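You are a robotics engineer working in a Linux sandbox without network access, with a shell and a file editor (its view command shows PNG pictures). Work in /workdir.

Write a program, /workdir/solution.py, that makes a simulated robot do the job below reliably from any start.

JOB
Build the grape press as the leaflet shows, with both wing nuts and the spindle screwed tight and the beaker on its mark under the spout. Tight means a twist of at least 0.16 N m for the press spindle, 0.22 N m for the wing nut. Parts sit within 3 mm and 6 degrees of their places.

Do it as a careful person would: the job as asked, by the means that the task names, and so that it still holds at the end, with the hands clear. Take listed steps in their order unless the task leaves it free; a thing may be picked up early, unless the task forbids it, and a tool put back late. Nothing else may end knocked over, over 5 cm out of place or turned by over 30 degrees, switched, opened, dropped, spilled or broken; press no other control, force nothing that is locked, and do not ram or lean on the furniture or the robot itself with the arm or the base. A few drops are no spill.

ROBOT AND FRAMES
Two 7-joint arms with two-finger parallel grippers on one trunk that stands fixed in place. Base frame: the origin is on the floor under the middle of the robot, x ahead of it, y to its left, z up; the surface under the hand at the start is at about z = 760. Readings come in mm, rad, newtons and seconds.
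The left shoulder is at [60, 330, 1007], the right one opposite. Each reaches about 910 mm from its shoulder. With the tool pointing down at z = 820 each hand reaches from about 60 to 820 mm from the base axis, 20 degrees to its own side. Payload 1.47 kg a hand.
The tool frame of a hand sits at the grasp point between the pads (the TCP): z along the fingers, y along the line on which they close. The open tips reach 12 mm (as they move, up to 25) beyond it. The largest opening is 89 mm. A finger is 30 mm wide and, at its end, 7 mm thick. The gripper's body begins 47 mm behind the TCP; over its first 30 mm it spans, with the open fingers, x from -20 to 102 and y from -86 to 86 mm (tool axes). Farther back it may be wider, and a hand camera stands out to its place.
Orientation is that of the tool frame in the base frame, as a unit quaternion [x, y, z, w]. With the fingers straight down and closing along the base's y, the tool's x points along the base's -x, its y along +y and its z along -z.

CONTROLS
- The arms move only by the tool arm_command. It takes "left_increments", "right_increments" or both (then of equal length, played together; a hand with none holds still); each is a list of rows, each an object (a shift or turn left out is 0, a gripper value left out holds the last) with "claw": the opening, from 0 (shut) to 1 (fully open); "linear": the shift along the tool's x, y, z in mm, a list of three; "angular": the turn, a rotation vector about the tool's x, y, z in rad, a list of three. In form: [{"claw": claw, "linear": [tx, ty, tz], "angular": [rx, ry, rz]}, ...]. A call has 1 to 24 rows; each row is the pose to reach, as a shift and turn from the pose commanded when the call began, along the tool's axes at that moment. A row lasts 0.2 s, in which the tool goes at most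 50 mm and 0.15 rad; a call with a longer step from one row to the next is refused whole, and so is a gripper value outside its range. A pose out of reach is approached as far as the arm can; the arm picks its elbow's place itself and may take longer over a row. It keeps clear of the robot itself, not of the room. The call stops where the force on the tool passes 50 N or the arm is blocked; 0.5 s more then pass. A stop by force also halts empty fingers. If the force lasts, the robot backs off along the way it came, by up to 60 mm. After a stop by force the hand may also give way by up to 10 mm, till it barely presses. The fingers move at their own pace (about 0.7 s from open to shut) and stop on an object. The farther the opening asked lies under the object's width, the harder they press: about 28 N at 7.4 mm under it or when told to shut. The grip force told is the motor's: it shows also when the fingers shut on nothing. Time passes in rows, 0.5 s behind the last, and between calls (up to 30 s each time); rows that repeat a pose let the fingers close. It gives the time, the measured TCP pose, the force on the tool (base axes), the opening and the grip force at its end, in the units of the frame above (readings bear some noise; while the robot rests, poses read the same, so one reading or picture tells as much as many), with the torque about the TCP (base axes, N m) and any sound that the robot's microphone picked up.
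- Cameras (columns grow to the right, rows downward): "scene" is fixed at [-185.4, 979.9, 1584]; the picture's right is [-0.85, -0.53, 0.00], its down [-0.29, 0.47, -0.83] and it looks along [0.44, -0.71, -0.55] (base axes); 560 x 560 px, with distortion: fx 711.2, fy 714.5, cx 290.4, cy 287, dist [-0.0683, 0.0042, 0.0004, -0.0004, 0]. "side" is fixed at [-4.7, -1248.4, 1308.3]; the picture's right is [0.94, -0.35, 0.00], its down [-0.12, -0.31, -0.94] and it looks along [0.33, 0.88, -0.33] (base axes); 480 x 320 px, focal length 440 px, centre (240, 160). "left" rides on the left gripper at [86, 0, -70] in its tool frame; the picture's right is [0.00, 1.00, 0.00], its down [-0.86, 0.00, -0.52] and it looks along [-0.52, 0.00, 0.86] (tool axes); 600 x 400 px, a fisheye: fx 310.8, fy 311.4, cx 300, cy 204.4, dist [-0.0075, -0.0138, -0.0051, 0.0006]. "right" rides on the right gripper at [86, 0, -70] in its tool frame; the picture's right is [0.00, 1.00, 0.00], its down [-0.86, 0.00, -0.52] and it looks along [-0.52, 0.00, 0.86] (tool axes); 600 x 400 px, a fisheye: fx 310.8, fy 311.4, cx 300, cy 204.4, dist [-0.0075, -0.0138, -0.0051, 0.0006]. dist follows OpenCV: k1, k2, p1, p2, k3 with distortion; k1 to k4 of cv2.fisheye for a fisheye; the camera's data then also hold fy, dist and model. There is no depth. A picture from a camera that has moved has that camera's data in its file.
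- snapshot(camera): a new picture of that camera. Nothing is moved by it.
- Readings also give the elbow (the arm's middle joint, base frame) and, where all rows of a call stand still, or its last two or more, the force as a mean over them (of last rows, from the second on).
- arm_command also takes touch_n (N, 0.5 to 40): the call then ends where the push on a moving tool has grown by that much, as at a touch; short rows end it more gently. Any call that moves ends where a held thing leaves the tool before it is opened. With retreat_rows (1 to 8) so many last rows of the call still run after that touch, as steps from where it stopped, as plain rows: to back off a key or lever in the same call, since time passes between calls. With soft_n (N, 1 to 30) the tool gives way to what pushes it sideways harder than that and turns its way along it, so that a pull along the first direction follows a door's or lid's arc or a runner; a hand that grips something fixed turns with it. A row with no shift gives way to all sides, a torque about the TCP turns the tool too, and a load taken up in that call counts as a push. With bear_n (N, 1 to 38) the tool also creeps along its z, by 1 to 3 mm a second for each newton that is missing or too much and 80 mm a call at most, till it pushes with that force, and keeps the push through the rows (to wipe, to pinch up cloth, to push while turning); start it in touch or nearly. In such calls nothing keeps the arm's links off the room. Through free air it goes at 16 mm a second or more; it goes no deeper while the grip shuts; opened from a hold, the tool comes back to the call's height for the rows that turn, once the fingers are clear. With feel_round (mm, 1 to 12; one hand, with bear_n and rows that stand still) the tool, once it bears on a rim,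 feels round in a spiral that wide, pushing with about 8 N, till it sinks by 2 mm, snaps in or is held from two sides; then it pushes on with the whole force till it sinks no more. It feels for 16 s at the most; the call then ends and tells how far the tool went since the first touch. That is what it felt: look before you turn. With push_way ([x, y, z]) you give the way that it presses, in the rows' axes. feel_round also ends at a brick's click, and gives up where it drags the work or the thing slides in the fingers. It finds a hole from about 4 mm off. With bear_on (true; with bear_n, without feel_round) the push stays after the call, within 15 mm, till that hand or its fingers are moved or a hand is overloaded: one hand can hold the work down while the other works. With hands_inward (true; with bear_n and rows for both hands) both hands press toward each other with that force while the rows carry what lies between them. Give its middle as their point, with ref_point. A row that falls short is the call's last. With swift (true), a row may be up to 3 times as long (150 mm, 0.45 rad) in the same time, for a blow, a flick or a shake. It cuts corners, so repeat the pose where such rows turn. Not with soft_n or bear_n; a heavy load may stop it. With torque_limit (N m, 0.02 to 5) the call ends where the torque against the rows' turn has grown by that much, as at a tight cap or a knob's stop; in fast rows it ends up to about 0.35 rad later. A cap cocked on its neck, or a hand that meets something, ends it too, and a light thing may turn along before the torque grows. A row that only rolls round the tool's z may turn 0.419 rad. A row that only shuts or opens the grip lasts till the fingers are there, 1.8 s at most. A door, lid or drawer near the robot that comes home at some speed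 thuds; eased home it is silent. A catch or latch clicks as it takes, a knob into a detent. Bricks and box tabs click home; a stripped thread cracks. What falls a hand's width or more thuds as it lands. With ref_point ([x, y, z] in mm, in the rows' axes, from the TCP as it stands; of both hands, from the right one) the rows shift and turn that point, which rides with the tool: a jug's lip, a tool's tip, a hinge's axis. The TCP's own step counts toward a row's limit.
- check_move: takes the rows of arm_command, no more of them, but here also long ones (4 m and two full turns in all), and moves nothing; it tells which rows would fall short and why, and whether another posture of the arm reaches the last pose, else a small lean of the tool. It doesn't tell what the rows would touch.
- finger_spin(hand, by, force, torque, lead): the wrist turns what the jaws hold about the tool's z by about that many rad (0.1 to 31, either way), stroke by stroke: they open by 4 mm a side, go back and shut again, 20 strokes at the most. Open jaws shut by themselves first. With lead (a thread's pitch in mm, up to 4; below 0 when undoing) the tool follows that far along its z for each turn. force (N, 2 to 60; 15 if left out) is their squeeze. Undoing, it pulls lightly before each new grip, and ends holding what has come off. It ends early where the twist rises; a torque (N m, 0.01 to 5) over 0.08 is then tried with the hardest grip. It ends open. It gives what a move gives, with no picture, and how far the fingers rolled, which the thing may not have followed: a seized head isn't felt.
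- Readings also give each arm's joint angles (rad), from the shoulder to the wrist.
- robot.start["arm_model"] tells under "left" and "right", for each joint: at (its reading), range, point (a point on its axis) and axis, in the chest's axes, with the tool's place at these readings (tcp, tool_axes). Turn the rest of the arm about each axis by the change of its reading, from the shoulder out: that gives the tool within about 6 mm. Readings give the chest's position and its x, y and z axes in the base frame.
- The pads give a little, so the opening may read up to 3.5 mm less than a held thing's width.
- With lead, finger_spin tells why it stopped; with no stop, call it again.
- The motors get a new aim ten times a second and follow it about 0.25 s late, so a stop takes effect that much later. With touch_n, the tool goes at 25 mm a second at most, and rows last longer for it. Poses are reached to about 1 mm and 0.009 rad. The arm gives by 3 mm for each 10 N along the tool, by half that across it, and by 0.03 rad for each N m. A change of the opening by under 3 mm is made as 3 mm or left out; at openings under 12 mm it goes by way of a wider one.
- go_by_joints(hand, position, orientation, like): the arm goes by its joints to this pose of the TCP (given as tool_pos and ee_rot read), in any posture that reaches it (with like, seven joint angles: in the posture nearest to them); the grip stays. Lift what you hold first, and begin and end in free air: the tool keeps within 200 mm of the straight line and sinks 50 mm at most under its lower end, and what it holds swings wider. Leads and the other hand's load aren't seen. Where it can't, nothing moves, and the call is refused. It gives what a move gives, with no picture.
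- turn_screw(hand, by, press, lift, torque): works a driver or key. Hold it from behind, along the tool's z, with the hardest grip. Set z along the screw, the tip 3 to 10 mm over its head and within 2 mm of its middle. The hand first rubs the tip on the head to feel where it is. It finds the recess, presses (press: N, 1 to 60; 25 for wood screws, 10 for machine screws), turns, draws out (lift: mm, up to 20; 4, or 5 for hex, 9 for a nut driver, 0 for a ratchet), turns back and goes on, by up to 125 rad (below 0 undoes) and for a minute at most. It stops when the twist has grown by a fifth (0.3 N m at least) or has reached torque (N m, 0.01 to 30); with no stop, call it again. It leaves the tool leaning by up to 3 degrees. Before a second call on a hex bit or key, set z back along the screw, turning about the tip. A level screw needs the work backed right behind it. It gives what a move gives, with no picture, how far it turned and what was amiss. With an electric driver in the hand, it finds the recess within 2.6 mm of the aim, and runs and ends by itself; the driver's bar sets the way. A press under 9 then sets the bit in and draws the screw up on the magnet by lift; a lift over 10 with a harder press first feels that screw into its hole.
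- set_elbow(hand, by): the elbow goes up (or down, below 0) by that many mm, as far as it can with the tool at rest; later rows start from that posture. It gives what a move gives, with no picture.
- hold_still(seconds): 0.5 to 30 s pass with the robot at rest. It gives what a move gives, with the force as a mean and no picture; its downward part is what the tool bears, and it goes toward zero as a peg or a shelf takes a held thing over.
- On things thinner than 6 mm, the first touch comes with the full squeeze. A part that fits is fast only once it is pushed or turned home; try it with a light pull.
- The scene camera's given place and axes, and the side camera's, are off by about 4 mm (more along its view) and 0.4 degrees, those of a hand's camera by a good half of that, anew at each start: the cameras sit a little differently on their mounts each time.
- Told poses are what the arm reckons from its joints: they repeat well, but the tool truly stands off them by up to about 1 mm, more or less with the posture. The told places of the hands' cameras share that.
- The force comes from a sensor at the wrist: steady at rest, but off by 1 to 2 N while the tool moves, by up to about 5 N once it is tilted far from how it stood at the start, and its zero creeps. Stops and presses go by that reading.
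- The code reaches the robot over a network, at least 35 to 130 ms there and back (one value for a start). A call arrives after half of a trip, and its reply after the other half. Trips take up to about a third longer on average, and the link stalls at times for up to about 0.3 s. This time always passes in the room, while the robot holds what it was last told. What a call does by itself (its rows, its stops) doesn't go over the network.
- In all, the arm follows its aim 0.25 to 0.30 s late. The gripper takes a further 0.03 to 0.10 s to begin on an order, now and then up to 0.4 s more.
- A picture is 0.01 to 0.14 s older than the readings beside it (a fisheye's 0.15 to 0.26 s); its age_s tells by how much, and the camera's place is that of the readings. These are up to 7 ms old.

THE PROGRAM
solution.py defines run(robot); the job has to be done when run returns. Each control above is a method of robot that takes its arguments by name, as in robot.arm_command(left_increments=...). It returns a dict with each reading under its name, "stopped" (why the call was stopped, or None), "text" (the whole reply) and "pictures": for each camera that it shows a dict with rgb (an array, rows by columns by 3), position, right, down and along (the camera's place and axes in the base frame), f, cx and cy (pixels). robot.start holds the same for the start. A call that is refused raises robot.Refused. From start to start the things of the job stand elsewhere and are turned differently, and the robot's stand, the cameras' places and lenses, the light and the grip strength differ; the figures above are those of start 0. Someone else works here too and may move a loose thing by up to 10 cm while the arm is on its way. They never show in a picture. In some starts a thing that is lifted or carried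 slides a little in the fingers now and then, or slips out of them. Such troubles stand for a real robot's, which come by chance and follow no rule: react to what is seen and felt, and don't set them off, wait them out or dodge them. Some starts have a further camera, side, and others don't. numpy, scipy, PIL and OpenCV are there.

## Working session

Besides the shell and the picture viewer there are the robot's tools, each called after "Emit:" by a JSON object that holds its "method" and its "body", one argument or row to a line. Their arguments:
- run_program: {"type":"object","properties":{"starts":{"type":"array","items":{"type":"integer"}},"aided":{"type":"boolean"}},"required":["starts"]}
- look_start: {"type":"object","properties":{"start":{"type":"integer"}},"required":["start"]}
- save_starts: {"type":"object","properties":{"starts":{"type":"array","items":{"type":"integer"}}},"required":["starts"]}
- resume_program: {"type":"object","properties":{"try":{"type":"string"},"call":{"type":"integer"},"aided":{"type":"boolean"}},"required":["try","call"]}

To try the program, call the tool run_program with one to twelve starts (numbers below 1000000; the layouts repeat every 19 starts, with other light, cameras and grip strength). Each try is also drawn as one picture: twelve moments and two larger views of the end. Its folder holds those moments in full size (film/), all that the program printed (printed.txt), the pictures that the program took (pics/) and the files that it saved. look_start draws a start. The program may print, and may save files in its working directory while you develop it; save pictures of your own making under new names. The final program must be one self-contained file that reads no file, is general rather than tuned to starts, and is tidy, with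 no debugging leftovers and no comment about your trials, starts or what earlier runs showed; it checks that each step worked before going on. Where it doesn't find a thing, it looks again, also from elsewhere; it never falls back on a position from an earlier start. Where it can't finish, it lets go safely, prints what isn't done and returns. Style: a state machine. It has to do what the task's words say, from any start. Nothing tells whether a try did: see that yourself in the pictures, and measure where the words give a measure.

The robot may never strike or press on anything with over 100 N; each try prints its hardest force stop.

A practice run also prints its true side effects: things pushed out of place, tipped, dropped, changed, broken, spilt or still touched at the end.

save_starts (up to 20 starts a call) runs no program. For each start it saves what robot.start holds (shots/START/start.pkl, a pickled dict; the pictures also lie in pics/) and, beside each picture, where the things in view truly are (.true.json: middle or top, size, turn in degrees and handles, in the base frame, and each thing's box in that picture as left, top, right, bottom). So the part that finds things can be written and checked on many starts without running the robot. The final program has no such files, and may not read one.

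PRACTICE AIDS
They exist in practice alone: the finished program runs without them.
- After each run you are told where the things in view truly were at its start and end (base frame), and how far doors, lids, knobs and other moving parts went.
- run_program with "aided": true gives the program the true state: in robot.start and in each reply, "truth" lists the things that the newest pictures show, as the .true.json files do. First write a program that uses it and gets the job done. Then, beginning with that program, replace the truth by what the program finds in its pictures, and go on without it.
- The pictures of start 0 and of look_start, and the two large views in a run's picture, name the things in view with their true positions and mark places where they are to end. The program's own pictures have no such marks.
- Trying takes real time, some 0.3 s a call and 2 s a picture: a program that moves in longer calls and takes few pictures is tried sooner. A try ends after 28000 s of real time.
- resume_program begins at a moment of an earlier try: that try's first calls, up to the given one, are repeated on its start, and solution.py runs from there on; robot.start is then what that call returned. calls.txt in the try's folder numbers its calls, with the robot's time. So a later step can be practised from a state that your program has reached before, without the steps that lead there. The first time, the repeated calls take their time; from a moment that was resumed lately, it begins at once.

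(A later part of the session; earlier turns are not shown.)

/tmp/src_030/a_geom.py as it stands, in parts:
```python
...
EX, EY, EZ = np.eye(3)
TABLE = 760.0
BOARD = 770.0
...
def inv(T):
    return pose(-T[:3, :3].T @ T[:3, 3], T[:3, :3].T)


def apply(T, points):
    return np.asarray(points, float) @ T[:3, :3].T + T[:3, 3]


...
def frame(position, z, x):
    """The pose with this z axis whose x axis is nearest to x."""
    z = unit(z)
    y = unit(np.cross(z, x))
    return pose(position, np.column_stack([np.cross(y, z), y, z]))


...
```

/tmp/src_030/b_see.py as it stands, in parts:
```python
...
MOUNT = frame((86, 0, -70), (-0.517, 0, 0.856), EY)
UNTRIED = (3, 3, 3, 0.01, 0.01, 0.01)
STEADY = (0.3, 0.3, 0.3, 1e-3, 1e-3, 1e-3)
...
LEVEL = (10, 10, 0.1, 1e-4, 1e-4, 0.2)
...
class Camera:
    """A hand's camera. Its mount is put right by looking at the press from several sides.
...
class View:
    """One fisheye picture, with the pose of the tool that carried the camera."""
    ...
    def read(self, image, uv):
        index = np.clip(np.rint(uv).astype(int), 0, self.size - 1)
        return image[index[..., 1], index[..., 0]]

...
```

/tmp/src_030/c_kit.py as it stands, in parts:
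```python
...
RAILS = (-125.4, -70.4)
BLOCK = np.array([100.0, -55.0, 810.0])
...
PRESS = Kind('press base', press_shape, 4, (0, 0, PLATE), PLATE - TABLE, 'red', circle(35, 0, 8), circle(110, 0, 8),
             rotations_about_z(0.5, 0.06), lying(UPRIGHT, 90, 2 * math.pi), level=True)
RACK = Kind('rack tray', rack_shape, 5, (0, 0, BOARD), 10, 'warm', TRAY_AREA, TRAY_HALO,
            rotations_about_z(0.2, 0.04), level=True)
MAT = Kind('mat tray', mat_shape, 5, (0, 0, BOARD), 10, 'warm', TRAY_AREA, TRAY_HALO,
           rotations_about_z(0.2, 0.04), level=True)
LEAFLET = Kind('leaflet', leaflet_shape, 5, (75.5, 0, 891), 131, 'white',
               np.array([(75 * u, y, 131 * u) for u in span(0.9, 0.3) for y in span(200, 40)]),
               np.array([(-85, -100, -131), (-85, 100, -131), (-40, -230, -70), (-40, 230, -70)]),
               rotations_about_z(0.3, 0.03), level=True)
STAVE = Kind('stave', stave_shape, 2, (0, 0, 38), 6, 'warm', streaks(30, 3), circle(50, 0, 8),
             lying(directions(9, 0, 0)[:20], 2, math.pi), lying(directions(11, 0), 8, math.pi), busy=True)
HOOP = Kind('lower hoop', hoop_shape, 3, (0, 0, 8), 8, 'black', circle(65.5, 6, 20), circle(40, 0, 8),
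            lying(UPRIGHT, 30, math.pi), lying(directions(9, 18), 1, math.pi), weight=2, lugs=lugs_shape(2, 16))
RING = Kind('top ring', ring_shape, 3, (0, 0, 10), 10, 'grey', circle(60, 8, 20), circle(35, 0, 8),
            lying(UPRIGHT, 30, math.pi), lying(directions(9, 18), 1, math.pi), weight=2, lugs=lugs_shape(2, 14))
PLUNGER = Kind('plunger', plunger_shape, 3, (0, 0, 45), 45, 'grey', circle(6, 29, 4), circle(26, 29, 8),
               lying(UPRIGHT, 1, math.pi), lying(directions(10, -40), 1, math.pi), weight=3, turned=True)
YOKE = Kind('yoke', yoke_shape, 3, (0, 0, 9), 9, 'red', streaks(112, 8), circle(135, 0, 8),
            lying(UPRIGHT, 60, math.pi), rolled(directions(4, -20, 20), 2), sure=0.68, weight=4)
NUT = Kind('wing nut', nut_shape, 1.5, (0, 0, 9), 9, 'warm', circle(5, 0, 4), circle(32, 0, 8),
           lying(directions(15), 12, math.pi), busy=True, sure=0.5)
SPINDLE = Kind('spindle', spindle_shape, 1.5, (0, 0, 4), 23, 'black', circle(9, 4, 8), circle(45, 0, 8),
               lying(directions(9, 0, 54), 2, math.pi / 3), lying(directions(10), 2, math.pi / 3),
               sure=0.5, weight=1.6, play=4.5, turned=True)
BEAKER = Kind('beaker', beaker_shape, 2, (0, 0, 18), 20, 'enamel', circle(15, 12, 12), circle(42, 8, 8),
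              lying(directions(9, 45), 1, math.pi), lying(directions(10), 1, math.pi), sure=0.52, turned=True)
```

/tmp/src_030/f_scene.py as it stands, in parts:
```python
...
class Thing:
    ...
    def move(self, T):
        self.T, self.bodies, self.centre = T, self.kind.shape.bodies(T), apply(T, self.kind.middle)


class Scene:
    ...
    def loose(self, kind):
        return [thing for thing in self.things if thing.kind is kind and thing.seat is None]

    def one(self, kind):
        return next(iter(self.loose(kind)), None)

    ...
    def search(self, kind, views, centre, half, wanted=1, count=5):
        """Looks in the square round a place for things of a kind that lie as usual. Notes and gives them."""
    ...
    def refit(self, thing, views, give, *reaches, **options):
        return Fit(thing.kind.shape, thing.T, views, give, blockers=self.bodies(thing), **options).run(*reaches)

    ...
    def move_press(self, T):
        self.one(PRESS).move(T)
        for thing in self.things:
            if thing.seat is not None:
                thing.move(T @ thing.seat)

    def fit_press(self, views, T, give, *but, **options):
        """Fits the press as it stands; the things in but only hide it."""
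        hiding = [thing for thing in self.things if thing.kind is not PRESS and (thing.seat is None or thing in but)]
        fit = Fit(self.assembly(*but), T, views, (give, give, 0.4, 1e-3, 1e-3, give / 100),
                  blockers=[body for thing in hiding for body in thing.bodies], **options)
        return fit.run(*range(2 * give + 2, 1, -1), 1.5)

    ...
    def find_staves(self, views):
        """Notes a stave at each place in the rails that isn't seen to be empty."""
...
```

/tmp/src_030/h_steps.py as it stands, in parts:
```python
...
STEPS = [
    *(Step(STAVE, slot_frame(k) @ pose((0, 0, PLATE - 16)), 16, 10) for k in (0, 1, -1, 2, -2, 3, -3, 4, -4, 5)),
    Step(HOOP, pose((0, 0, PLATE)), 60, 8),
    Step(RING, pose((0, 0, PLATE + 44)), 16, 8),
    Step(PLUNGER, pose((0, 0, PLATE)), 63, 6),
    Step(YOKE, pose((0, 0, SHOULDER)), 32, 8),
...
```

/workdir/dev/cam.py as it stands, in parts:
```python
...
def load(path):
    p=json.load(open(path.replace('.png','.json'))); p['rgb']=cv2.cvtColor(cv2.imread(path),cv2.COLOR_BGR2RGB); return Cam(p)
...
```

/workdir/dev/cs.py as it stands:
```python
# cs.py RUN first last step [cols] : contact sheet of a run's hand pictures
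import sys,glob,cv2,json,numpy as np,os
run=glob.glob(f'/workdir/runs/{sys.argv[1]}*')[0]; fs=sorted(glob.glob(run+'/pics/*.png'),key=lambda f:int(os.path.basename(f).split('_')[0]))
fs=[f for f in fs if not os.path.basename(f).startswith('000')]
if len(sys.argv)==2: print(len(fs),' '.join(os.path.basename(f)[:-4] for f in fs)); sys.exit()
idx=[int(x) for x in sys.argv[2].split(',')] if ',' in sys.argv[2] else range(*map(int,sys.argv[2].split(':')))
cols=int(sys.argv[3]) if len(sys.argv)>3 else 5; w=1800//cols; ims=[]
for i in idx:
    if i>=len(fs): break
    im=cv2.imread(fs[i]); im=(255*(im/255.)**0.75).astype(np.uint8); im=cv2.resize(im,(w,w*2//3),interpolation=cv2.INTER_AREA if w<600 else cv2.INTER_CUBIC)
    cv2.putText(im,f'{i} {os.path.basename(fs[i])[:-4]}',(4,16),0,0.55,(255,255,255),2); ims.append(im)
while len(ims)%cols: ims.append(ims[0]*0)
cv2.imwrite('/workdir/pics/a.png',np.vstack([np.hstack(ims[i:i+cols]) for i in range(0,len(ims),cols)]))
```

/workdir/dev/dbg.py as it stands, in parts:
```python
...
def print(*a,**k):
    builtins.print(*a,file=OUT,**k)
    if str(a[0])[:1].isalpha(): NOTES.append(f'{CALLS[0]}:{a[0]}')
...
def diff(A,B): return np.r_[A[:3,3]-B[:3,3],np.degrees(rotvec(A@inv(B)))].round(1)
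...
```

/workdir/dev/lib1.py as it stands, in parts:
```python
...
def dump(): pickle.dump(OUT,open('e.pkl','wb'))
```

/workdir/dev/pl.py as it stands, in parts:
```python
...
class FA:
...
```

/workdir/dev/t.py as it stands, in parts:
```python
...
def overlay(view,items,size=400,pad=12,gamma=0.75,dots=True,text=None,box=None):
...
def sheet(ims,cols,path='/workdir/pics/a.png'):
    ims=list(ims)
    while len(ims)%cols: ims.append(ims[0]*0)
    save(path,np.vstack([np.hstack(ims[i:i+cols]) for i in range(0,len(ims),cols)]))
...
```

View /workdir/pics/a.png

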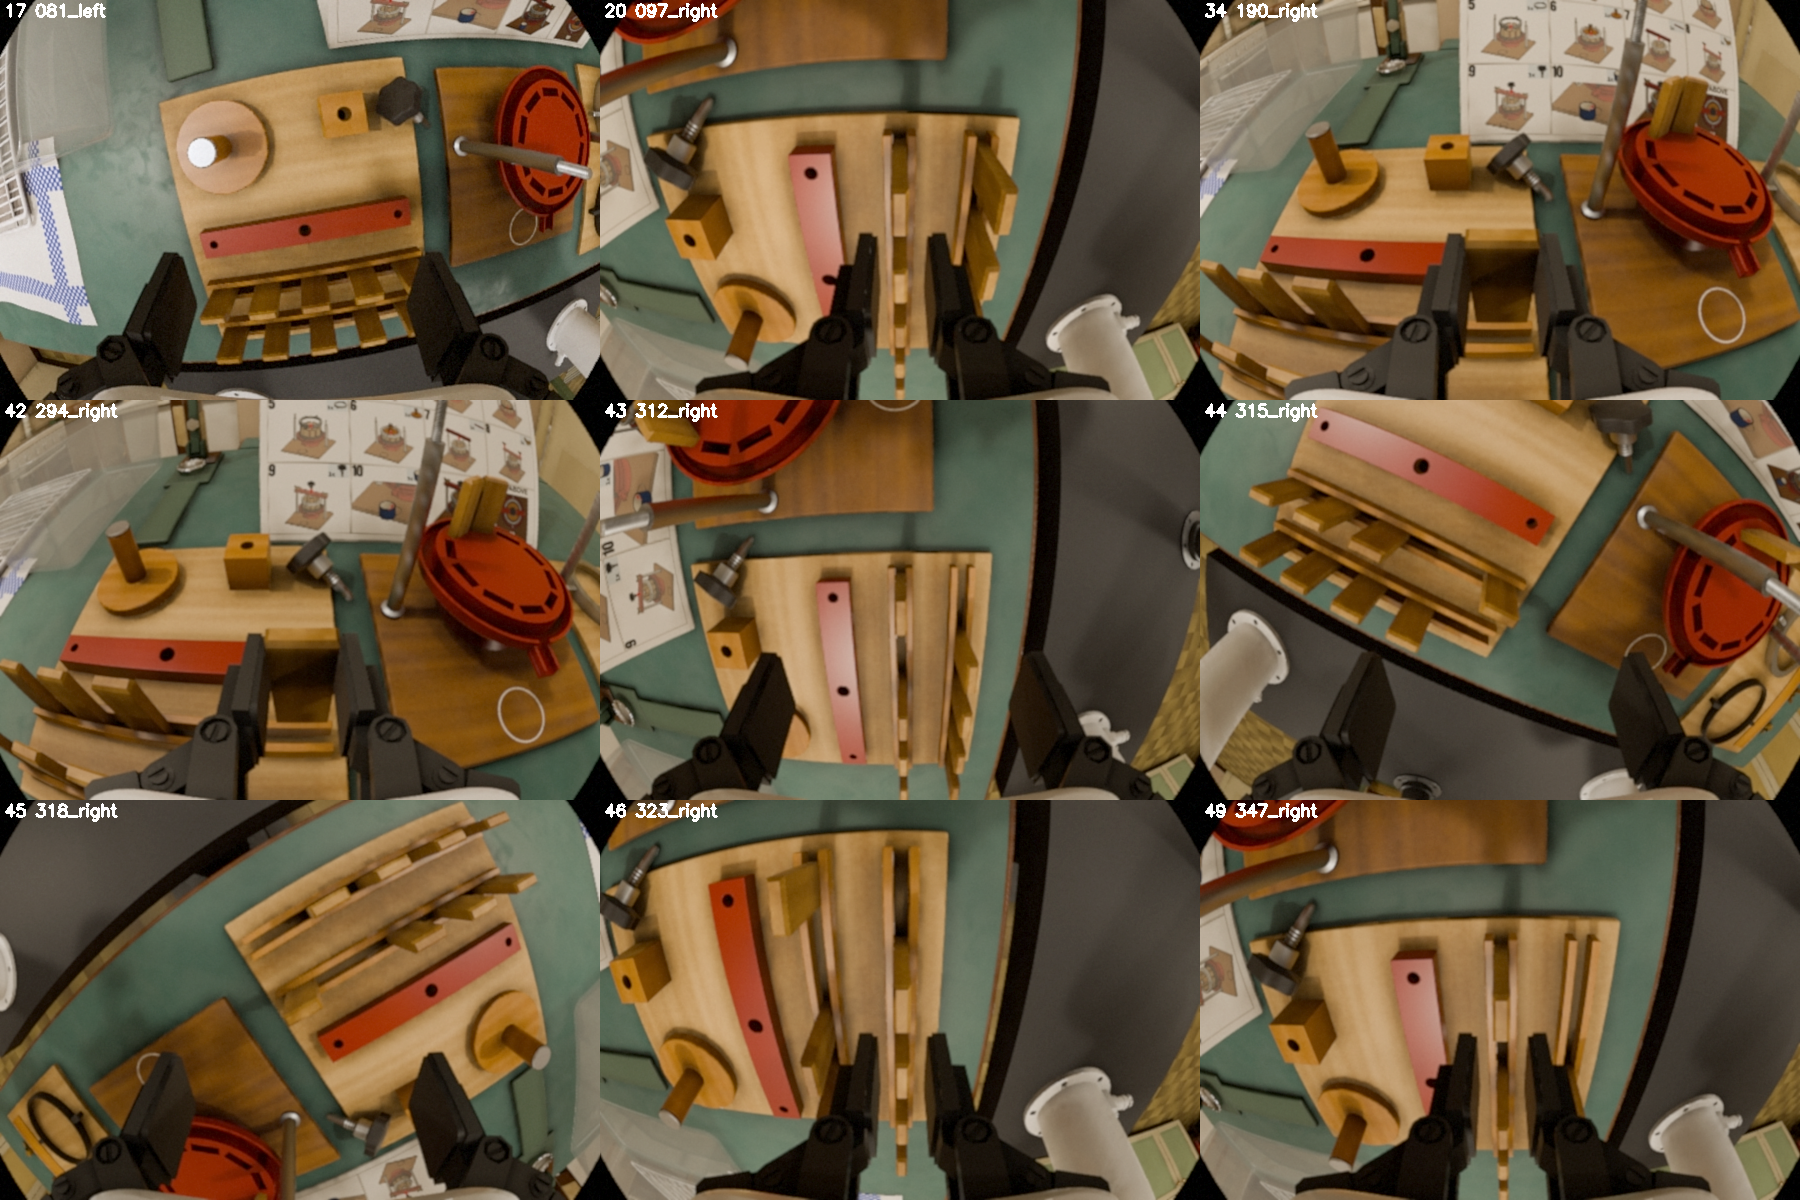

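```bash
cd /workdir; python3 dev/cs.py 030_start127 52,53,55,56,58,59,61,62,64 3; ls runs/030_start127/film
```

```text
00_0s.png
01_48s.png
02_110s.png
03_182s.png
04_316s.png
05_522s.png
06_837s.png
07_1033s.png
08_1311s.png
09_1638s.png
10_2019s.png
11_2493s.png
```

View /workdir/pics/a.png

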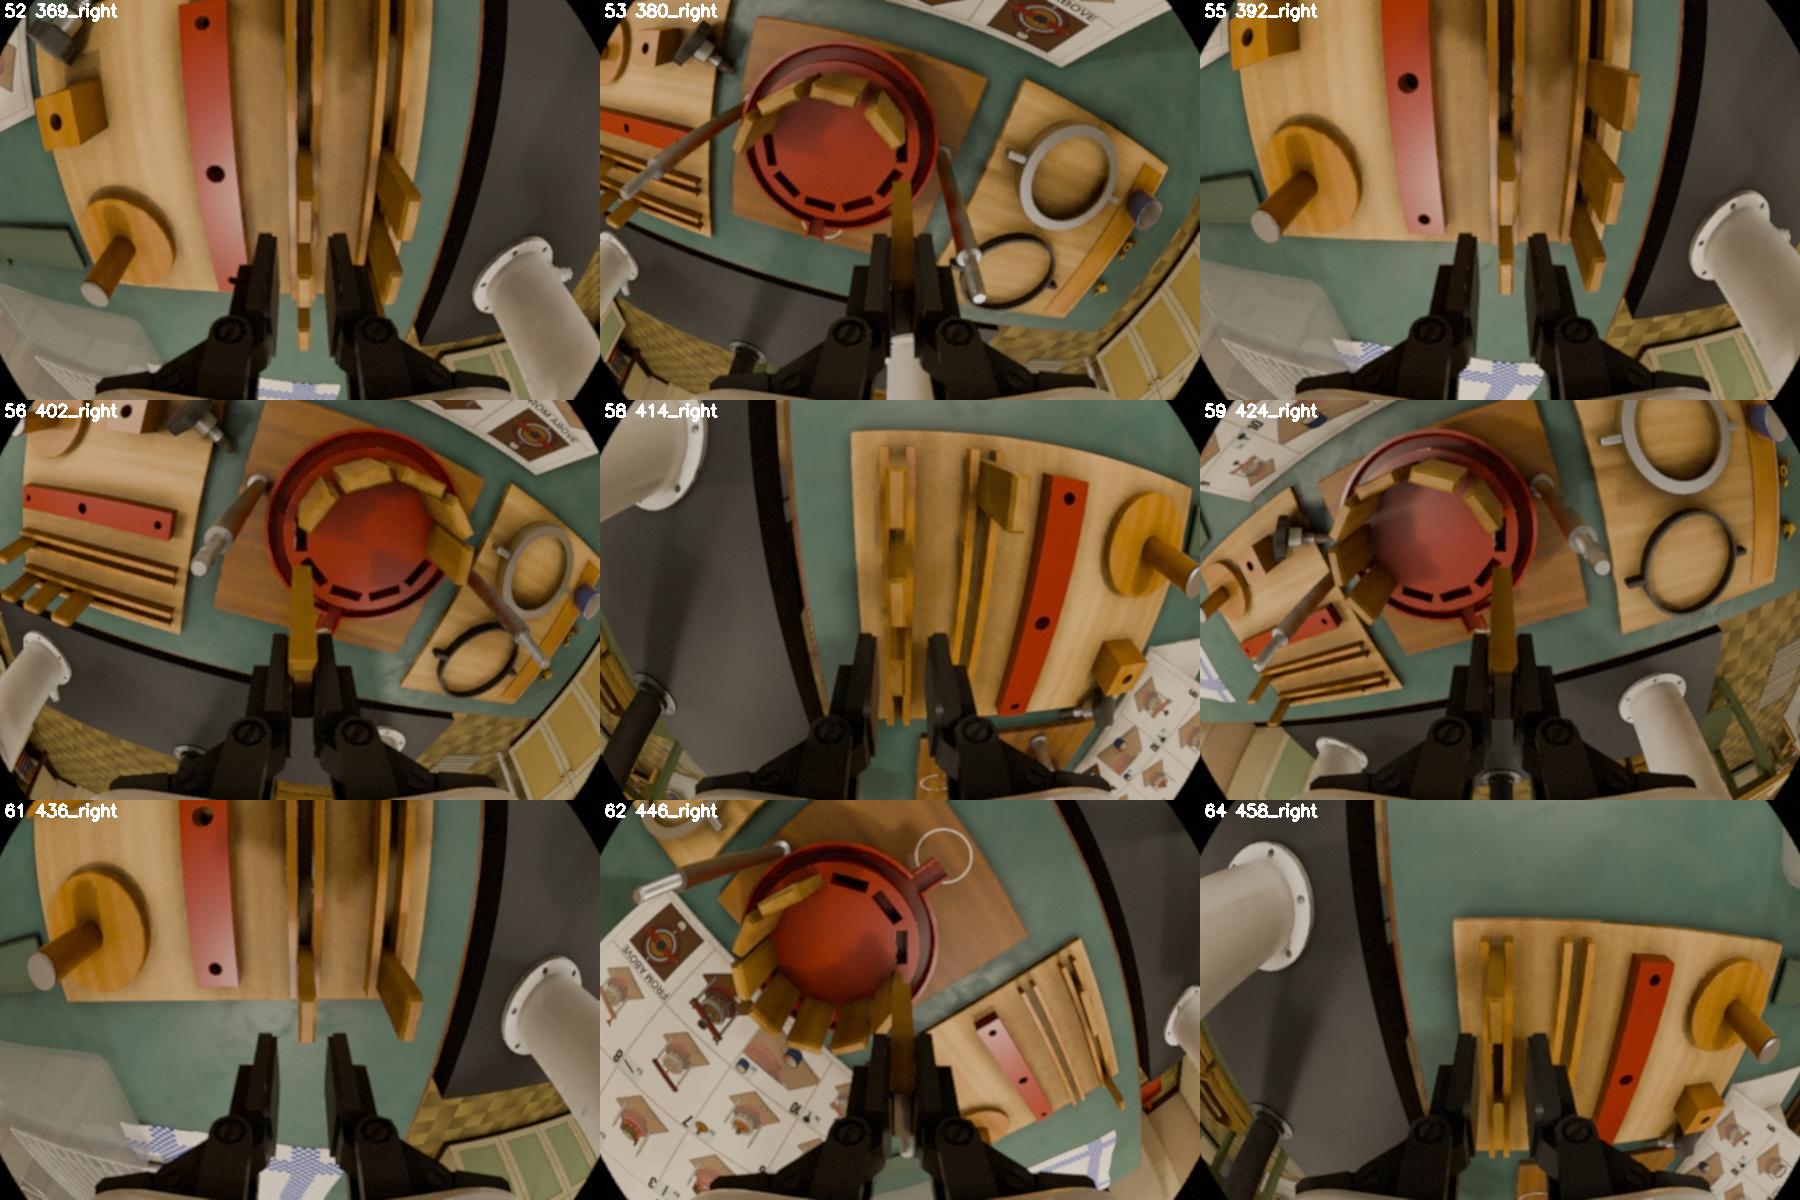

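```bash
cd /workdir; cat dev/t.py; cat src/b_see.py; cat runs/030_start127/pics/312_right.json; python3 dev/cs.py 030_start127 | cut -c1-400
```

```text
import glob,pickle,sys,time
sys.path.insert(0,'/workdir/dev')
import os
for _f in sorted(glob.glob('/workdir/src/*.py')): exec(compile(open(_f).read(),_f,'exec'))
np.set_printoptions(suppress=True,precision=2,linewidth=200)
def save(path,rgb): cv2.imwrite(path,cv2.cvtColor(np.ascontiguousarray(rgb),cv2.COLOR_RGB2BGR))
def survey(s,told=False):
    f=glob.glob(f'/workdir/runs/00[67]_start{s}/e.pkl')[0]
    L=pickle.load(open(f,'rb')); cams={'l':Camera(),'r':Camera()}; V={}
    for tag,p,tp,tR,gap in L[2:-1]:
        tool=pose(tp,tR)
        if told: tool=frame(p['position'],p['along'],p['right'])@inv(MOUNT)
        V[tag]=View(p,cams['l' if tag[0] in 'ls' else 'r'],tool,gap)
    return V,cams,L[-1][1]
def overlay(view,items,size=400,pad=12,gamma=0.75,dots=True,text=None,box=None):
    pts=[]
    for shape,T in items:
        rows=shape.seen_from(apply(inv(T),view.pose[:3,3])); pts.append(view.project(apply(T,rows[:,:3])))
    uv=np.vstack(pts) if pts else np.zeros((0,2))
    if box is None:
        lo=np.clip(uv.min(0)-pad,0,[560,360]); hi=np.clip(uv.max(0)+pad,40,[600,400])
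    else: lo,hi=np.array(box[:2],float),np.array(box[2:],float)
    s=size/max(hi-lo); mid=(lo+hi)/2
    A=np.array([[s,0,size/2-s*mid[0]],[0,s,size/2-s*mid[1]]])
    im=cv2.warpAffine((255*(view.rgb/255.)**gamma).astype(np.uint8),A,(size,size),flags=cv2.INTER_CUBIC)
    if dots:
        for u in uv@A[:,:2].T+A[:,2]: cv2.circle(im,tuple(int(x) for x in np.round(u*8)),7,(0,255,255),-1,cv2.LINE_AA,3)
    if text: cv2.putText(im,text,(4,16),0,0.5,(255,255,255),1,cv2.LINE_AA)
    return im
def sheet(ims,cols,path='/workdir/pics/a.png'):
    ims=list(ims)
    while len(ims)%cols: ims.append(ims[0]*0)
    save(path,np.vstack([np.hstack(ims[i:i+cols]) for i in range(0,len(ims),cols)]))
def show(T): return np.r_[T[:3,3],np.degrees([yaw_of(T),tilt_of(T)])]
def loadlog(run):
    D=pickle.load(open(glob.glob(f'/workdir/runs/{run}*/log.pkl')[0],'rb')); cams={}; V=[]
    for v in D['views']:
        c=cams.setdefault(v['cam'],Camera(STEADY)); c.mount=v['mount']; p=v['picture']
        if np.ndim(p['rgb'])<3: p['rgb']=cv2.imdecode(p['rgb'],1)
        V.append(View(p,c,v['tool'],v['gap']))
    return V,D
def diff(A,B): return np.r_[A[:3,3]-B[:3,3],np.degrees(rotvec(A@inv(B)))]
from scipy.optimize import least_squares
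def pfit(build,par,free,sets,reaches=(4,3,2,2,1.5),blockers=None,fitpose=True):
    """sets: list of [T, views]; shape parameters shared"""
    par=dict(par)
    for reach in reaches:
        sh=build(par); E=sh.edges
        J=np.array([(build(dict(par,**{k:par[k]+1e-3})).edges[:,:3]-E[:,:3])/1e-3 for k in free]).reshape(len(free),len(E),3)
        A=[];b=[];w=[]; n=len(free)+6*len(sets)
        for j,(T,views) in enumerate(sets):
            for v in views:
                eye=apply(inv(T),v.pose[:3,3]); idx=np.nonzero(sh.facing(eye))[0]
                for s in sh.solids: idx=idx[~s.hides(E[idx,:3],eye)]
                idx=idx[v.shows(apply(T,E[idx,:3]),blockers[j] if blockers else ())]
                if not len(idx): continue
                P=apply(T,E[idx,:3]); W=E[idx,3:6]@T[:3,:3].T; uv=v.project(P); al=unit(v.project(P+W)-uv)
                off,cl=v.nearest_edges(uv,al,reach); N=np.cross(unit(P-v.pose[:3,3]),W); ln=np.linalg.norm(N,axis=1); N=unit(N)
                N=N*((v.project(P+N)-uv)*al[:,::-1]*(-1,1)).sum(1)[:,None]
                r=np.zeros((len(P),n)); r[:,:len(free)]=np.einsum('knj,nj->nk',J[:,idx]@T[:3,:3].T,N)
                if fitpose: r[:,len(free)+6*j:len(free)+6*j+6]=np.hstack([N,np.cross(P-T[:3,3],N)/20])
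                A.append(r);b.append(off);w.append(cl*ln)
        A=np.vstack(A);b=np.concatenate(b);w=np.concatenate(w);x=np.zeros(n)
        for i in range(5):
            t=w/(1+((A@x-b)/(0.15+reach/5))**2); x=np.linalg.solve(A.T@(A*t[:,None])+np.eye(n)*1.0,A.T@(b*t))
        for k,d in zip(free,x): par[k]+=d
        for j,s in enumerate(sets): s[0]=nudged(s[0],x[len(free)+6*j:len(free)+6*j+6]*[1,1,1,.05,.05,.05],s[0][:3,3])
    print({k:round(float(par[k]),2) for k in free},'med',np.median(np.abs(A@x-b)[w>0.2]).round(2))
    return par
def calib(s):
    V,cams,tr=survey(s,True); b=[t for t in tr if t['name']=='grape press base'][0]
    a=math.radians(b['yaw']+90); T0=flat(b['centre'][0]+30*math.cos(a),b['centre'][1]+30*math.sin(a),0,a)
    f=Fit(PRESS.shape,T0,[V[k] for k in('p0','p1','p2','r0','r1')],(5,5,.5,1e-3,1e-3,.1),camera=cams['r']).run(5,4,3,2,2,1.5)
    g=Fit(PRESS.shape,f.T,[V[k] for k in('l0','l1','s0','s1')],(1,1,.3,1e-3,1e-3,.003),camera=cams['l']).run(6,5,4,3,2,2,1.5)
    return V,f.T,tr
np.set_printoptions(legacy='1.25')


# ---------------------------------------------------------------- seeing

MOUNT = frame((86, 0, -70), (-0.517, 0, 0.856), EY)
UNTRIED = (3, 3, 3, 0.01, 0.01, 0.01)
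STEADY = (0.3, 0.3, 0.3, 1e-3, 1e-3, 1e-3)
LOOSE = (10, 10, 10, 0.4, 0.4, 0.4)
LEVEL = (10, 10, 0.1, 1e-4, 1e-4, 0.2)


def finger_tip(gap):
    """How far the fingers reach beyond the TCP at an opening."""
    return math.sqrt(60 ** 2 - (gap / 2 - 8.5) ** 2) - 35.7


def finger_bodies(gap):
    """The fingers and the palm, as far as they block the hand camera's view."""
    tip, bodies = finger_tip(gap), [block(-30, 30, -55, 55, -150, -47)]
    for s in (-1, 1):
        side = [(0, 1), (7.5, 1), (14, -28), (14, -46), (0, -46)]
        bodies.append(Solid([(x, s * (gap / 2 + y), tip + z) for x in (-16, 16) for y, z in side]))
        bodies.append(block(-30, 19, s * (gap / 2 - 2), s * 90, -80, tip - 42))
    return bodies


def sector(twice, side=0.0):
    """Which of eight directions an edge has, given as twice the angle of its normal."""
    return np.rint(np.angle(twice) * 4 / math.pi + side).astype(int) % 8


class Camera:
    """A hand's camera. Its mount is put right by looking at the press from several sides.

    give: how far (mm, rad) a picture may have been taken off the pose that is reckoned for it.
    """

    def __init__(self, give=UNTRIED):
        self.mount, self.give = MOUNT.copy(), give


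class View:
    """One fisheye picture, with the pose of the tool that carried the camera."""

    def __init__(self, picture, camera, tool, gap):
        self.camera, self.tool = camera, tool
        self.rgb = np.asarray(picture['rgb'])
        self.size = np.array(self.rgb.shape[1::-1])
        self.focal = np.array([picture['f'], picture.get('fy', picture['f'])])
        self.centre = np.array([picture['cx'], picture['cy']])
        self.dist = np.asarray(picture['dist'], float)
        gain = 150 / np.percentile(self.rgb[60:-100, 100:-100].max(2), 80)
        self.tone = cv2.GaussianBlur(np.sqrt(self.rgb.astype(np.float32) * np.float32(gain) + 8), (0, 0), 0.6)
        self.fingers = [s.at(tool) for s in finger_bodies(gap)]
        self.maps, self.known = {}, None

    @property
    def pose(self):
        return self.tool @ self.camera.mount

    def project(self, points, at=None):
        at = self.pose if at is None else at
        c = (points - at[:3, 3]) @ at[:3, :3]
        r = np.hypot(c[..., 0], c[..., 1]) + 1e-9
        t = np.arctan2(r, c[..., 2])
        scale = t * np.polyval([*self.dist[3::-1], 1], np.minimum(t * t, 2)) / r
        return c[..., :2] * scale[..., None] * self.focal + self.centre

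    def rays(self, uv, at=None):
        at = self.pose if at is None else at
        xy = (uv - self.centre) / self.focal
        t = bent = np.linalg.norm(xy, axis=-1, keepdims=True) + 1e-9
        for _ in range(6):
            t = bent / np.polyval([*self.dist[3::-1], 1], t * t)
        return np.concatenate([xy * np.sin(t) / bent, np.cos(t)], -1) @ at[:3, :3].T

    def within(self, uv):
        return ((uv > 4) & (uv < self.size - 5)).all(-1) & (np.linalg.norm(uv - self.centre, axis=-1) < 305)

    def shows(self, points, blockers=()):
        """Which points (n x 3) are in the picture and hidden neither by the fingers nor by the blockers."""
        eye, clear = self.pose[:3, 3], self.within(self.project(points))
        for solid in (*self.fingers, *blockers):
            if clear.any():
                clear[clear] = ~solid.hides(points[clear], eye)
        return clear

    def read(self, image, uv):
        index = np.clip(np.rint(uv).astype(int), 0, self.size - 1)
        return image[index[..., 1], index[..., 0]]

    def cached(self, key, make):
        if key not in self.maps:
            self.maps[key] = make()
        return self.maps[key]

    def thin_edges(self):
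        """The picture's edges, one pixel wide, as complex numbers: twice the angle of their normal."""
        gx, gy = [cv2.Sobel(self.tone, cv2.CV_32F, *d, scale=1 / 8) for d in ((1, 0), (0, 1))]
        twice = cv2.GaussianBlur(np.dstack([(gx * gx - gy * gy).sum(2), 2 * (gx * gy).sum(2)]), (0, 0), 0.7)
        twice = twice[..., 0] + 1j * twice[..., 1]
        strength, angle = np.sqrt(np.abs(twice)).astype(np.float32), np.angle(twice) / 2
        v, u = np.indices(strength.shape, np.float32)
        ridge = np.ones(strength.shape, bool)
        for s in (-1, 1):
            ridge &= strength >= cv2.remap(strength, (u + s * np.cos(angle)).astype(np.float32),
                                           (v + s * np.sin(angle)).astype(np.float32), cv2.INTER_LINEAR)
        floor = 0.04 + 1.2 * np.median(strength)
        return np.clip((strength - floor) / 0.3, 0, 1) * ridge * np.exp(2j * angle)

    def besides(self, points, pieces):
        """This picture, with no regard to the fingers or to some known edges (pieces, each about its point)."""
        known = np.zeros((*self.size[::-1], 8), np.uint8)
        uv = self.project(points[:, None] + pieces[:, None] * np.linspace(-0.5, 0.5, 5)[:, None])
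        u, v = np.clip(np.rint(uv), 0, self.size - 1).astype(int).transpose(2, 0, 1)
        for side in (-0.5, 0.5):
            known[v, u, sector(-((uv[:, -1] - uv[:, 0]) @ (1, 1j)) ** 2, side)[:, None]] = 1
        coarse = grid(*[np.arange(2, size, 4) for size in self.size])
        hidden = ~self.shows(self.pose[:3, 3] + 400 * self.rays(coarse)).reshape(self.size // 4).T
        known[hidden.repeat(4, 0).repeat(4, 1)] = 1
        view, edges = copy.copy(self), self.cached('edges', self.thin_edges)
        view.known = cv2.dilate(known, cv2.getStructuringElement(cv2.MORPH_ELLIPSE, (5, 5)))
        view.maps = {'edges': edges * (np.take_along_axis(view.known, sector(edges)[..., None], 2)[..., 0] == 0)}
        return view

    def heeds(self, uv, along):
        """Which of some expected edges don't fall on known ones."""
        if self.known is None:
            return np.ones(len(uv), bool)
        return self.read(self.known, uv)[np.arange(len(uv)), sector(-(along @ (1, 1j)) ** 2)] == 0

    def field(self, blur):
        """The edges, spread out so that a shape still scores when it is a few pixels off."""
        def make():
            edges = self.cached('edges', self.thin_edges)
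            spread = cv2.GaussianBlur(np.dstack([edges.real, edges.imag]).astype(np.float32), (0, 0), blur)
            spread *= 2.5 * blur
            return (spread / np.maximum(1, np.linalg.norm(spread, axis=2, keepdims=True))).reshape(-1, 2).T.copy()
        return self.cached(('field', blur), make)

    def corners(self):
        """How much edges of differing directions crowd round each pixel, from 0 to 1."""
        def make():
            edges = self.cached('edges', self.thin_edges)
            parts = cv2.GaussianBlur(np.dstack([edges.real, edges.imag, np.abs(edges)]).astype(np.float32), (0, 0), 6)
            return np.clip((parts[..., 2] - np.hypot(parts[..., 0], parts[..., 1])) / 0.12, 0, 1)
        return self.cached('corners', make)

    def tint(self, name):
        """Where the picture has a colour, from 0 to 1."""
        def make():
            hue, pure, light = cv2.split(cv2.cvtColor((self.tone ** 2 - 8) / 150, cv2.COLOR_RGB2HSV))
            green = (hue > 75) & (hue < 185) & (pure > 0.14)
            mask = {'red': ((hue < 19) | (hue > 335)) & (pure > 0.35),
                    'warm': (hue > 19) & (hue < 58) & (pure > 0.2),
                    'black': (light < 0.52) & (pure < 0.62) & ~green,
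                    'grey': (light > 0.35) & (pure < 0.42) & ~green,
                    'white': (light > 0.8) & (pure < 0.3) & ~green,
                    'enamel': ((hue > 185) & (hue < 320)) | ((light > 0.3) & (pure < 0.36) & ~green)}[name]
            return cv2.GaussianBlur(mask.astype(np.float32), (0, 0), 1.0)
        return self.cached(name, make)

    def nearest_edges(self, uv, along, reach):
        """Looks across each expected edge; gives the offset of the edge found and how clear it is."""
        across = along[:, ::-1] * (-1, 1)
        steps = np.arange(-reach - 1.5, reach + 1.6, 0.5)
        lines = uv[:, None] + across[:, None] * steps[:, None]
        strips = [cv2.remap(self.tone, (lines + k * along[:, None]).astype(np.float32), None, cv2.INTER_LINEAR)
                  for k in (-1, 0, 1)]
        profile = sum(strips) / 3
        slope = np.linalg.norm(profile[:, 3:] - profile[:, :-3], axis=2)
        lengthwise = np.linalg.norm(strips[2] - strips[0], axis=2) * 0.75
        steps = (steps[3:] + steps[:-3]) / 2
        peak = (slope[:, 1:-1] >= slope[:, 2:]) & (slope[:, 1:-1] > slope[:, :-2])
        peak &= lengthwise[:, 2:-3] + lengthwise[:, 3:-2] < 1.4 * slope[:, 1:-1]
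        merit = peak * np.minimum(slope[:, 1:-1], 2.5) * np.exp(-(steps[1:-1] / reach) ** 2)
        i, row = merit.argmax(1) + 1, np.arange(len(uv))
        before, top, after = slope[row, i - 1], slope[row, i], slope[row, i + 1]
        offset = steps[i] + np.clip(0.25 * (before - after) / np.minimum(before - 2 * top + after, -1e-6), -0.25, 0.25)
        return offset, np.clip((top - 0.2) / 0.7, 0, 1) * (merit.max(1) > 0)


class Fit:
    """Draws a shape onto its edges in some pictures.

    give: how far (mm, rad) the pose is expected to be off, along and about the given axes,
    which pass through the shape's middle or through a pivot.
    """

    def __init__(self, shape, T, views, give=LOOSE, axes=np.eye(3), blockers=(), camera=None, pivot=None):
        self.shape, self.T, self.views, self.blockers, self.camera = shape, T, views, blockers, camera
        self.axes = np.kron(np.eye(2), axes)
        self.stiffness = 1 / np.concatenate([give, UNTRIED, *(view.camera.give for view in views)])
        self.moved = np.zeros(len(self.stiffness))
        self.middle = shape.edges[:, :3].mean(0) if pivot is None else pivot
        self.match = self.evidence = self.length = 0.0
        self.seen = [None] * len(views)

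    def eye(self, k):
        view = self.views[k]
        return nudged(view.pose, self.moved[12 + 6 * k:18 + 6 * k], view.pose[:3, 3])

    def measure(self, k, reach, anew):
        """The visible edge points of one view: place, plane normal per pixel, offset, clearness, length."""
        view, eye = self.views[k], self.eye(k)
        if anew:
            rows = self.shape.seen_from(apply(inv(self.T), eye[:3, 3]))
            self.seen[k] = rows[view.shows(apply(self.T, rows[:, :3]), self.blockers)]
        points, ways = apply(self.T, self.seen[k][:, :3]), self.seen[k][:, 3:6] @ self.T[:3, :3].T
        if not len(points):
            return points, points, *np.zeros((3, 0))
        uv = view.project(points, eye)
        along = view.project(points + ways, eye) - uv
        offset, clear = view.nearest_edges(uv, unit(along), reach)
        normal = np.cross(unit(points - eye[:3, 3]), ways)
        length = np.linalg.norm(normal, axis=1) * view.heeds(uv, along)
        normal = unit(normal)
        gain = ((view.project(points + normal, eye) - uv) * unit(along)[:, ::-1] * (-1, 1)).sum(1)
        return points, normal * gain[:, None], offset, clear, length

    def step(self, reach, anew):
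        middle, blocks, offsets, weights = apply(self.T, self.middle), [], [], []
        for k, view in enumerate(self.views):
            points, normal, offset, clear, length = self.measure(k, reach, anew)
            rows = np.zeros((len(points), len(self.moved)))
            rows[:, :6] = np.hstack([normal, np.cross(points - middle, normal)]) @ self.axes
            own = -np.hstack([normal, np.cross(points - view.pose[:3, 3], normal)])
            rows[:, 12 + 6 * k:18 + 6 * k] = own
            if view.camera is self.camera:
                rows[:, 6:12] = own @ np.kron(np.eye(2), view.tool[:3, :3])
            blocks.append(rows), offsets.append(offset), weights.append(clear * length)
        rows, offset, weight = np.vstack(blocks), np.concatenate(offsets), np.concatenate(weights)
        change, scale = np.zeros(len(self.moved)), 0.15 + reach / 5
        for widen in (2, 1, 1):
            trust = weight / (1 + ((rows @ change - offset) / (scale * widen)) ** 2) / (0.6 + reach / 4) ** 2
            change = np.linalg.solve(rows.T @ (rows * trust[:, None]) + np.diag(self.stiffness ** 2),
                                     rows.T @ (offset * trust) - self.stiffness ** 2 * self.moved)
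        self.moved += change
        self.T = nudged(self.T, self.axes @ change[:6], middle)
        if self.camera:
            self.camera.mount = nudged(self.camera.mount, change[6:12], self.camera.mount[:3, 3])

    def run(self, *reaches):
        """Gives itself, with length (of the edges in view), match (the share that was found) and evidence."""
        for i, reach in enumerate(reaches if self.views else ()):
            self.step(reach, i % 2 == 0)
        found = total = 0.0
        for k in range(len(self.views)):
            _, _, offset, clear, length = self.measure(k, 1.5, True)
            found += (length * np.minimum(1, 2 * clear) * np.exp(-(offset / 1.1) ** 4)).sum()
            total += length.sum()
        self.length, self.match = total * self.shape.step, found / (total + 4)
        self.evidence = (found - 0.4 * total) * self.shape.step
        return self


def sweep(shape, middle, views, centre, rotations, shifts, blur):
    """Scores a shape, its middle near a centre, for every rotation (rows) and shift (columns)."""
    if (batches := len(rotations) * len(shape.edges) // 150_000) > 1:
        return np.vstack([sweep(shape, middle, views, centre, some, shifts, blur)
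                          for some in np.array_split(rotations, batches)])
    scores = np.zeros((len(rotations), len(shifts)), np.float32)
    for view in views:
        which, row = np.nonzero(shape.facing((view.pose[:3, 3] - centre) @ rotations + middle))
        points = centre + np.einsum('nij,nj->ni', rotations[which], shape.edges[row, :3] - middle)
        uv = view.project(points)
        keep = view.within(uv)
        if not keep.any():
            continue
        which, row, points, uv = which[keep], row[keep], points[keep], uv[keep]
        _, first, column = np.unique(np.rint(2 * uv / blur) @ (1, 1e4), return_index=True, return_inverse=True)
        slope = view.project(points[first, None] + np.eye(3)) - uv[first, None]
        ways = np.einsum('nij,nj->ni', rotations[which], shape.edges[row, 3:6])
        along = np.einsum('ni,ni->n', ways, (slope @ (1, 1j) / np.linalg.norm(slope, axis=(1, 2))[:, None])[column])
        twice = -along ** 2 / (np.abs(along) + 1e-9)
        weights = [sparse.csr_matrix((values.astype(np.float32), (which, column)), (len(rotations), len(first)))
                   for values in (twice.real, twice.imag)]
        origin = view.project(centre)
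        bend = view.project(centre + shifts) - origin - shifts @ (view.project(centre + np.eye(3)) - origin)
        for some in np.array_split(np.arange(len(shifts)), 1 + len(first) * len(shifts) // 1_000_000):
            u, v = [np.clip(np.rint(uv[first, i, None] + slope[..., i] @ shifts[some].T + bend[some, i]),
                            0, view.size[i] - 1) for i in (0, 1)]
            index = (u + v * view.size[0]).astype(np.int32)
            scores[:, some] += sum(weight @ field[index] for weight, field in zip(weights, view.field(blur)))
        scores -= 0.2 * np.bincount(which, np.abs(along), len(rotations))[:, None]
    return scores
{"position": [330.6, -16.1, 1044.4], "right": [-0.9998, 0.0182, 0.0021], "down": [0.0178, 0.9398, 0.3414], "along": [0.0042, 0.3413, -0.9399], "f": 310.8, "cx": 300.0, "cy": 204.4, "fy": 311.4, "dist": [-0.0075, -0.0138, -0.0051, 0.0006], "model": "fisheye", "age_s": 0.247}238 008_right 012_right 020_left 023_left 027_left 030_left 038_right 042_right 045_right 049_right 052_right 056_right 060_right 064_right 067_right 071_right 078_left 081_left 085_left 088_left 097_right 107_right 116_right 121_right 130_right 138_right 143_right 157_right 161_right 164_right 168_right 171_right 174_right 179_right 190_right 260_right 263_right 268_right 272_right 275_right 278_
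```

```bash
cd /workdir; cat > dev/rp.py <<'EOF'
# offline replay of a final run's pictures
exec(open('/workdir/dev/pl.py').read())
import json
class Pics:
    def __init__(s,run):
        s.dir=glob.glob(f'/workdir/runs/{run}*')[0]; s.start=int(s.dir.split('start')[-1])
        s.fs=[f for f in sorted(glob.glob(s.dir+'/pics/*.png'),key=lambda f:int(os.path.basename(f).split('_')[0])) if not os.path.basename(f).startswith('000')]
        s.cams={'left':Camera(STEADY),'right':Camera(STEADY)}
    def side(s,i): return s.fs[i][:-4].split('_')[-1]
    def __call__(s,i,gap=89):
        p=json.load(open(s.fs[i][:-4]+'.json')); p['rgb']=cv2.imread(s.fs[i])[...,::-1].copy()
        return View(p,s.cams[s.side(i)],frame(p['position'],p['along'],p['right'])@inv(MOUNT),gap)
    def many(s,*i): return [s(k) for k in i]
def rebuild(P):
    st=pickle.load(open(f'/workdir/shots/{P.start%19}/start.pkl','rb')); arms=[FA(st,'right'),FA(st,'left')]
    sc=Scene([a.chain.shoulder for a in arms]); P.cams['right'].give=UNTRIED
    v=P.many(0,1); sc.search(PRESS,v,np.array([520,-100,TABLE]),250,count=3); sc.search(LEAFLET,v,sc.one(PRESS).T[:3,3]+(240,-50,TABLE),130,count=3)
    P.cams['right'].give=STEADY
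    for side,idx in (('left',(2,3,4,5)),('right',(6,7,8,9))):
        assert all(P.side(i)==side for i in idx)
        f=sc.fit_press(P.many(*idx),sc.one(PRESS).T,5,camera=P.cams[side]); sc.move_press(f.T)
    pr=sc.one(PRESS).T
    v=P.many(10,11); sc.search(MAT,v,pr[:3,3]+(-35,-290,BOARD),130,count=3)
    for k in (RING,HOOP,BEAKER): sc.search(k,v,sc.one(MAT).T[:3,3],230)
    v+=P.many(12,13,14,15); sc.search(NUT,v,apply(sc.one(MAT).T,(-40,-130,BOARD)),170,2,count=8)
    v=P.many(16,17); sc.search(RACK,v,pr[:3,3]+(-35,290,BOARD),130,count=3); sc.find_staves(v)
    for k in (YOKE,PLUNGER): sc.search(k,v,sc.one(RACK).T[:3,3],230)
    v+=P.many(18,19); sc.search(SPINDLE,v,apply(sc.one(RACK).T,BLOCK-20*EZ),170,1,count=4)
    return arms,sc
def onrack(sc,T,kind=STAVE):
    R=inv(sc.one(RACK).T)@T; return apply(R,kind.middle).round(1),R[:3,2].round(2),R[:3,0].round(2)
EOF
cat > /tmp/r1.py <<'EOF'
exec(open('/workdir/dev/rp.py').read())
P=Pics('030_start127'); arms,sc=rebuild(P)
for t in sc.things: print(t.kind.name,t.centre.round(0))
rack=sc.one(RACK).T; pr=sc.one(PRESS).T
def at(x,y): return min(sc.loose(STAVE),key=lambda t:math.dist(t.centre,apply(rack,(RAILS[x],y,BOARD+38))))
for k,(x,y) in enumerate(((1,-104),(1,-52))):
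    t=at(x,y); t.seat=STEPS[k].seat; t.move(pr@t.seat)
sc.things.remove(at(0,-104))
v=P.many(43,44,45)
for t in sc.loose(STAVE):
    f=sc.refit(t,v,(1.5,1.5,0.5,0.01,0.01,0.05),4,3,2); print(onrack(sc,t.T)[0],round(f.match,2),round(f.evidence),round(f.length),diff(f.T,t.T).round(1))
f=sc.refit(sc.one(RACK),v,LEVEL,5,4,3,2); print('rack',f.match,diff(f.T,rack))
sheet([overlay(x,[(STAVE.shape,t.T) for t in sc.loose(STAVE)],600) for x in v],3)
pickle.dump([(t.kind.name,t.T,t.seat) for t in sc.things],open('/tmp/s127.pkl','wb'))
EOF
OPENBLAS_NUM_THREADS=1 timeout -s INT 500 python3 /tmp/r1.py
```

```text
press base [ 451. -120.  834.]
leaflet [655. -95. 891.]
mat tray [ 401. -410.  770.]
top ring [ 480. -372.  780.]
lower hoop [ 323. -371.  778.]
beaker [ 486. -511.  790.]
wing nut [ 326. -573.  768.]
wing nut [ 416. -555.  769.]
rack tray [403. 169. 770.]
stave [278.  65. 808.]
stave [278. 117. 808.]
stave [278. 169. 808.]
stave [278. 221. 808.]
stave [278. 273. 808.]
stave [333.  65. 808.]
stave [333. 117. 808.]
stave [333. 169. 808.]
stave [333. 221. 808.]
stave [333. 273. 808.]
yoke [393. 169. 779.]
plunger [493. 239. 815.]
spindle [508.  54. 794.]
[-125.3  -52.1  808. ] 0.62 128 553 [-0.1  3.6  0.1 -0.2 -0.   0.1]
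[-125.1    0.1  808. ] 0.55 100 622 [-0.4  1.3 -0.   0.1  0.2 -0.5]
[-125.1   52.   808. ] 0.69 180 610 [-0.1  1.7 -0.   0.2  0.1 -0.2]
[-125.1  104.2  808. ] 0.69 185 613 [ 0.4  0.9 -0.  -0.1 -0.2  1.5]
[-69.8   0.2 808. ] 0.69 188 638 [-1.4  1.3 -0.1  0.3  0.4 -0.1]
[-69.7  52.3 808. ] 0.63 148 612 [-1.1  1.5 -0.   0.4  0.3  0.6]
[-69.9 103.9 808. ] 0.65 152 590 [-0.7  1.2 -0.1  0.   0.2 -0.1]
rack 0.8348909520153811 [-0.37  1.54 -0.13 -0.    0.   -0.25]
```

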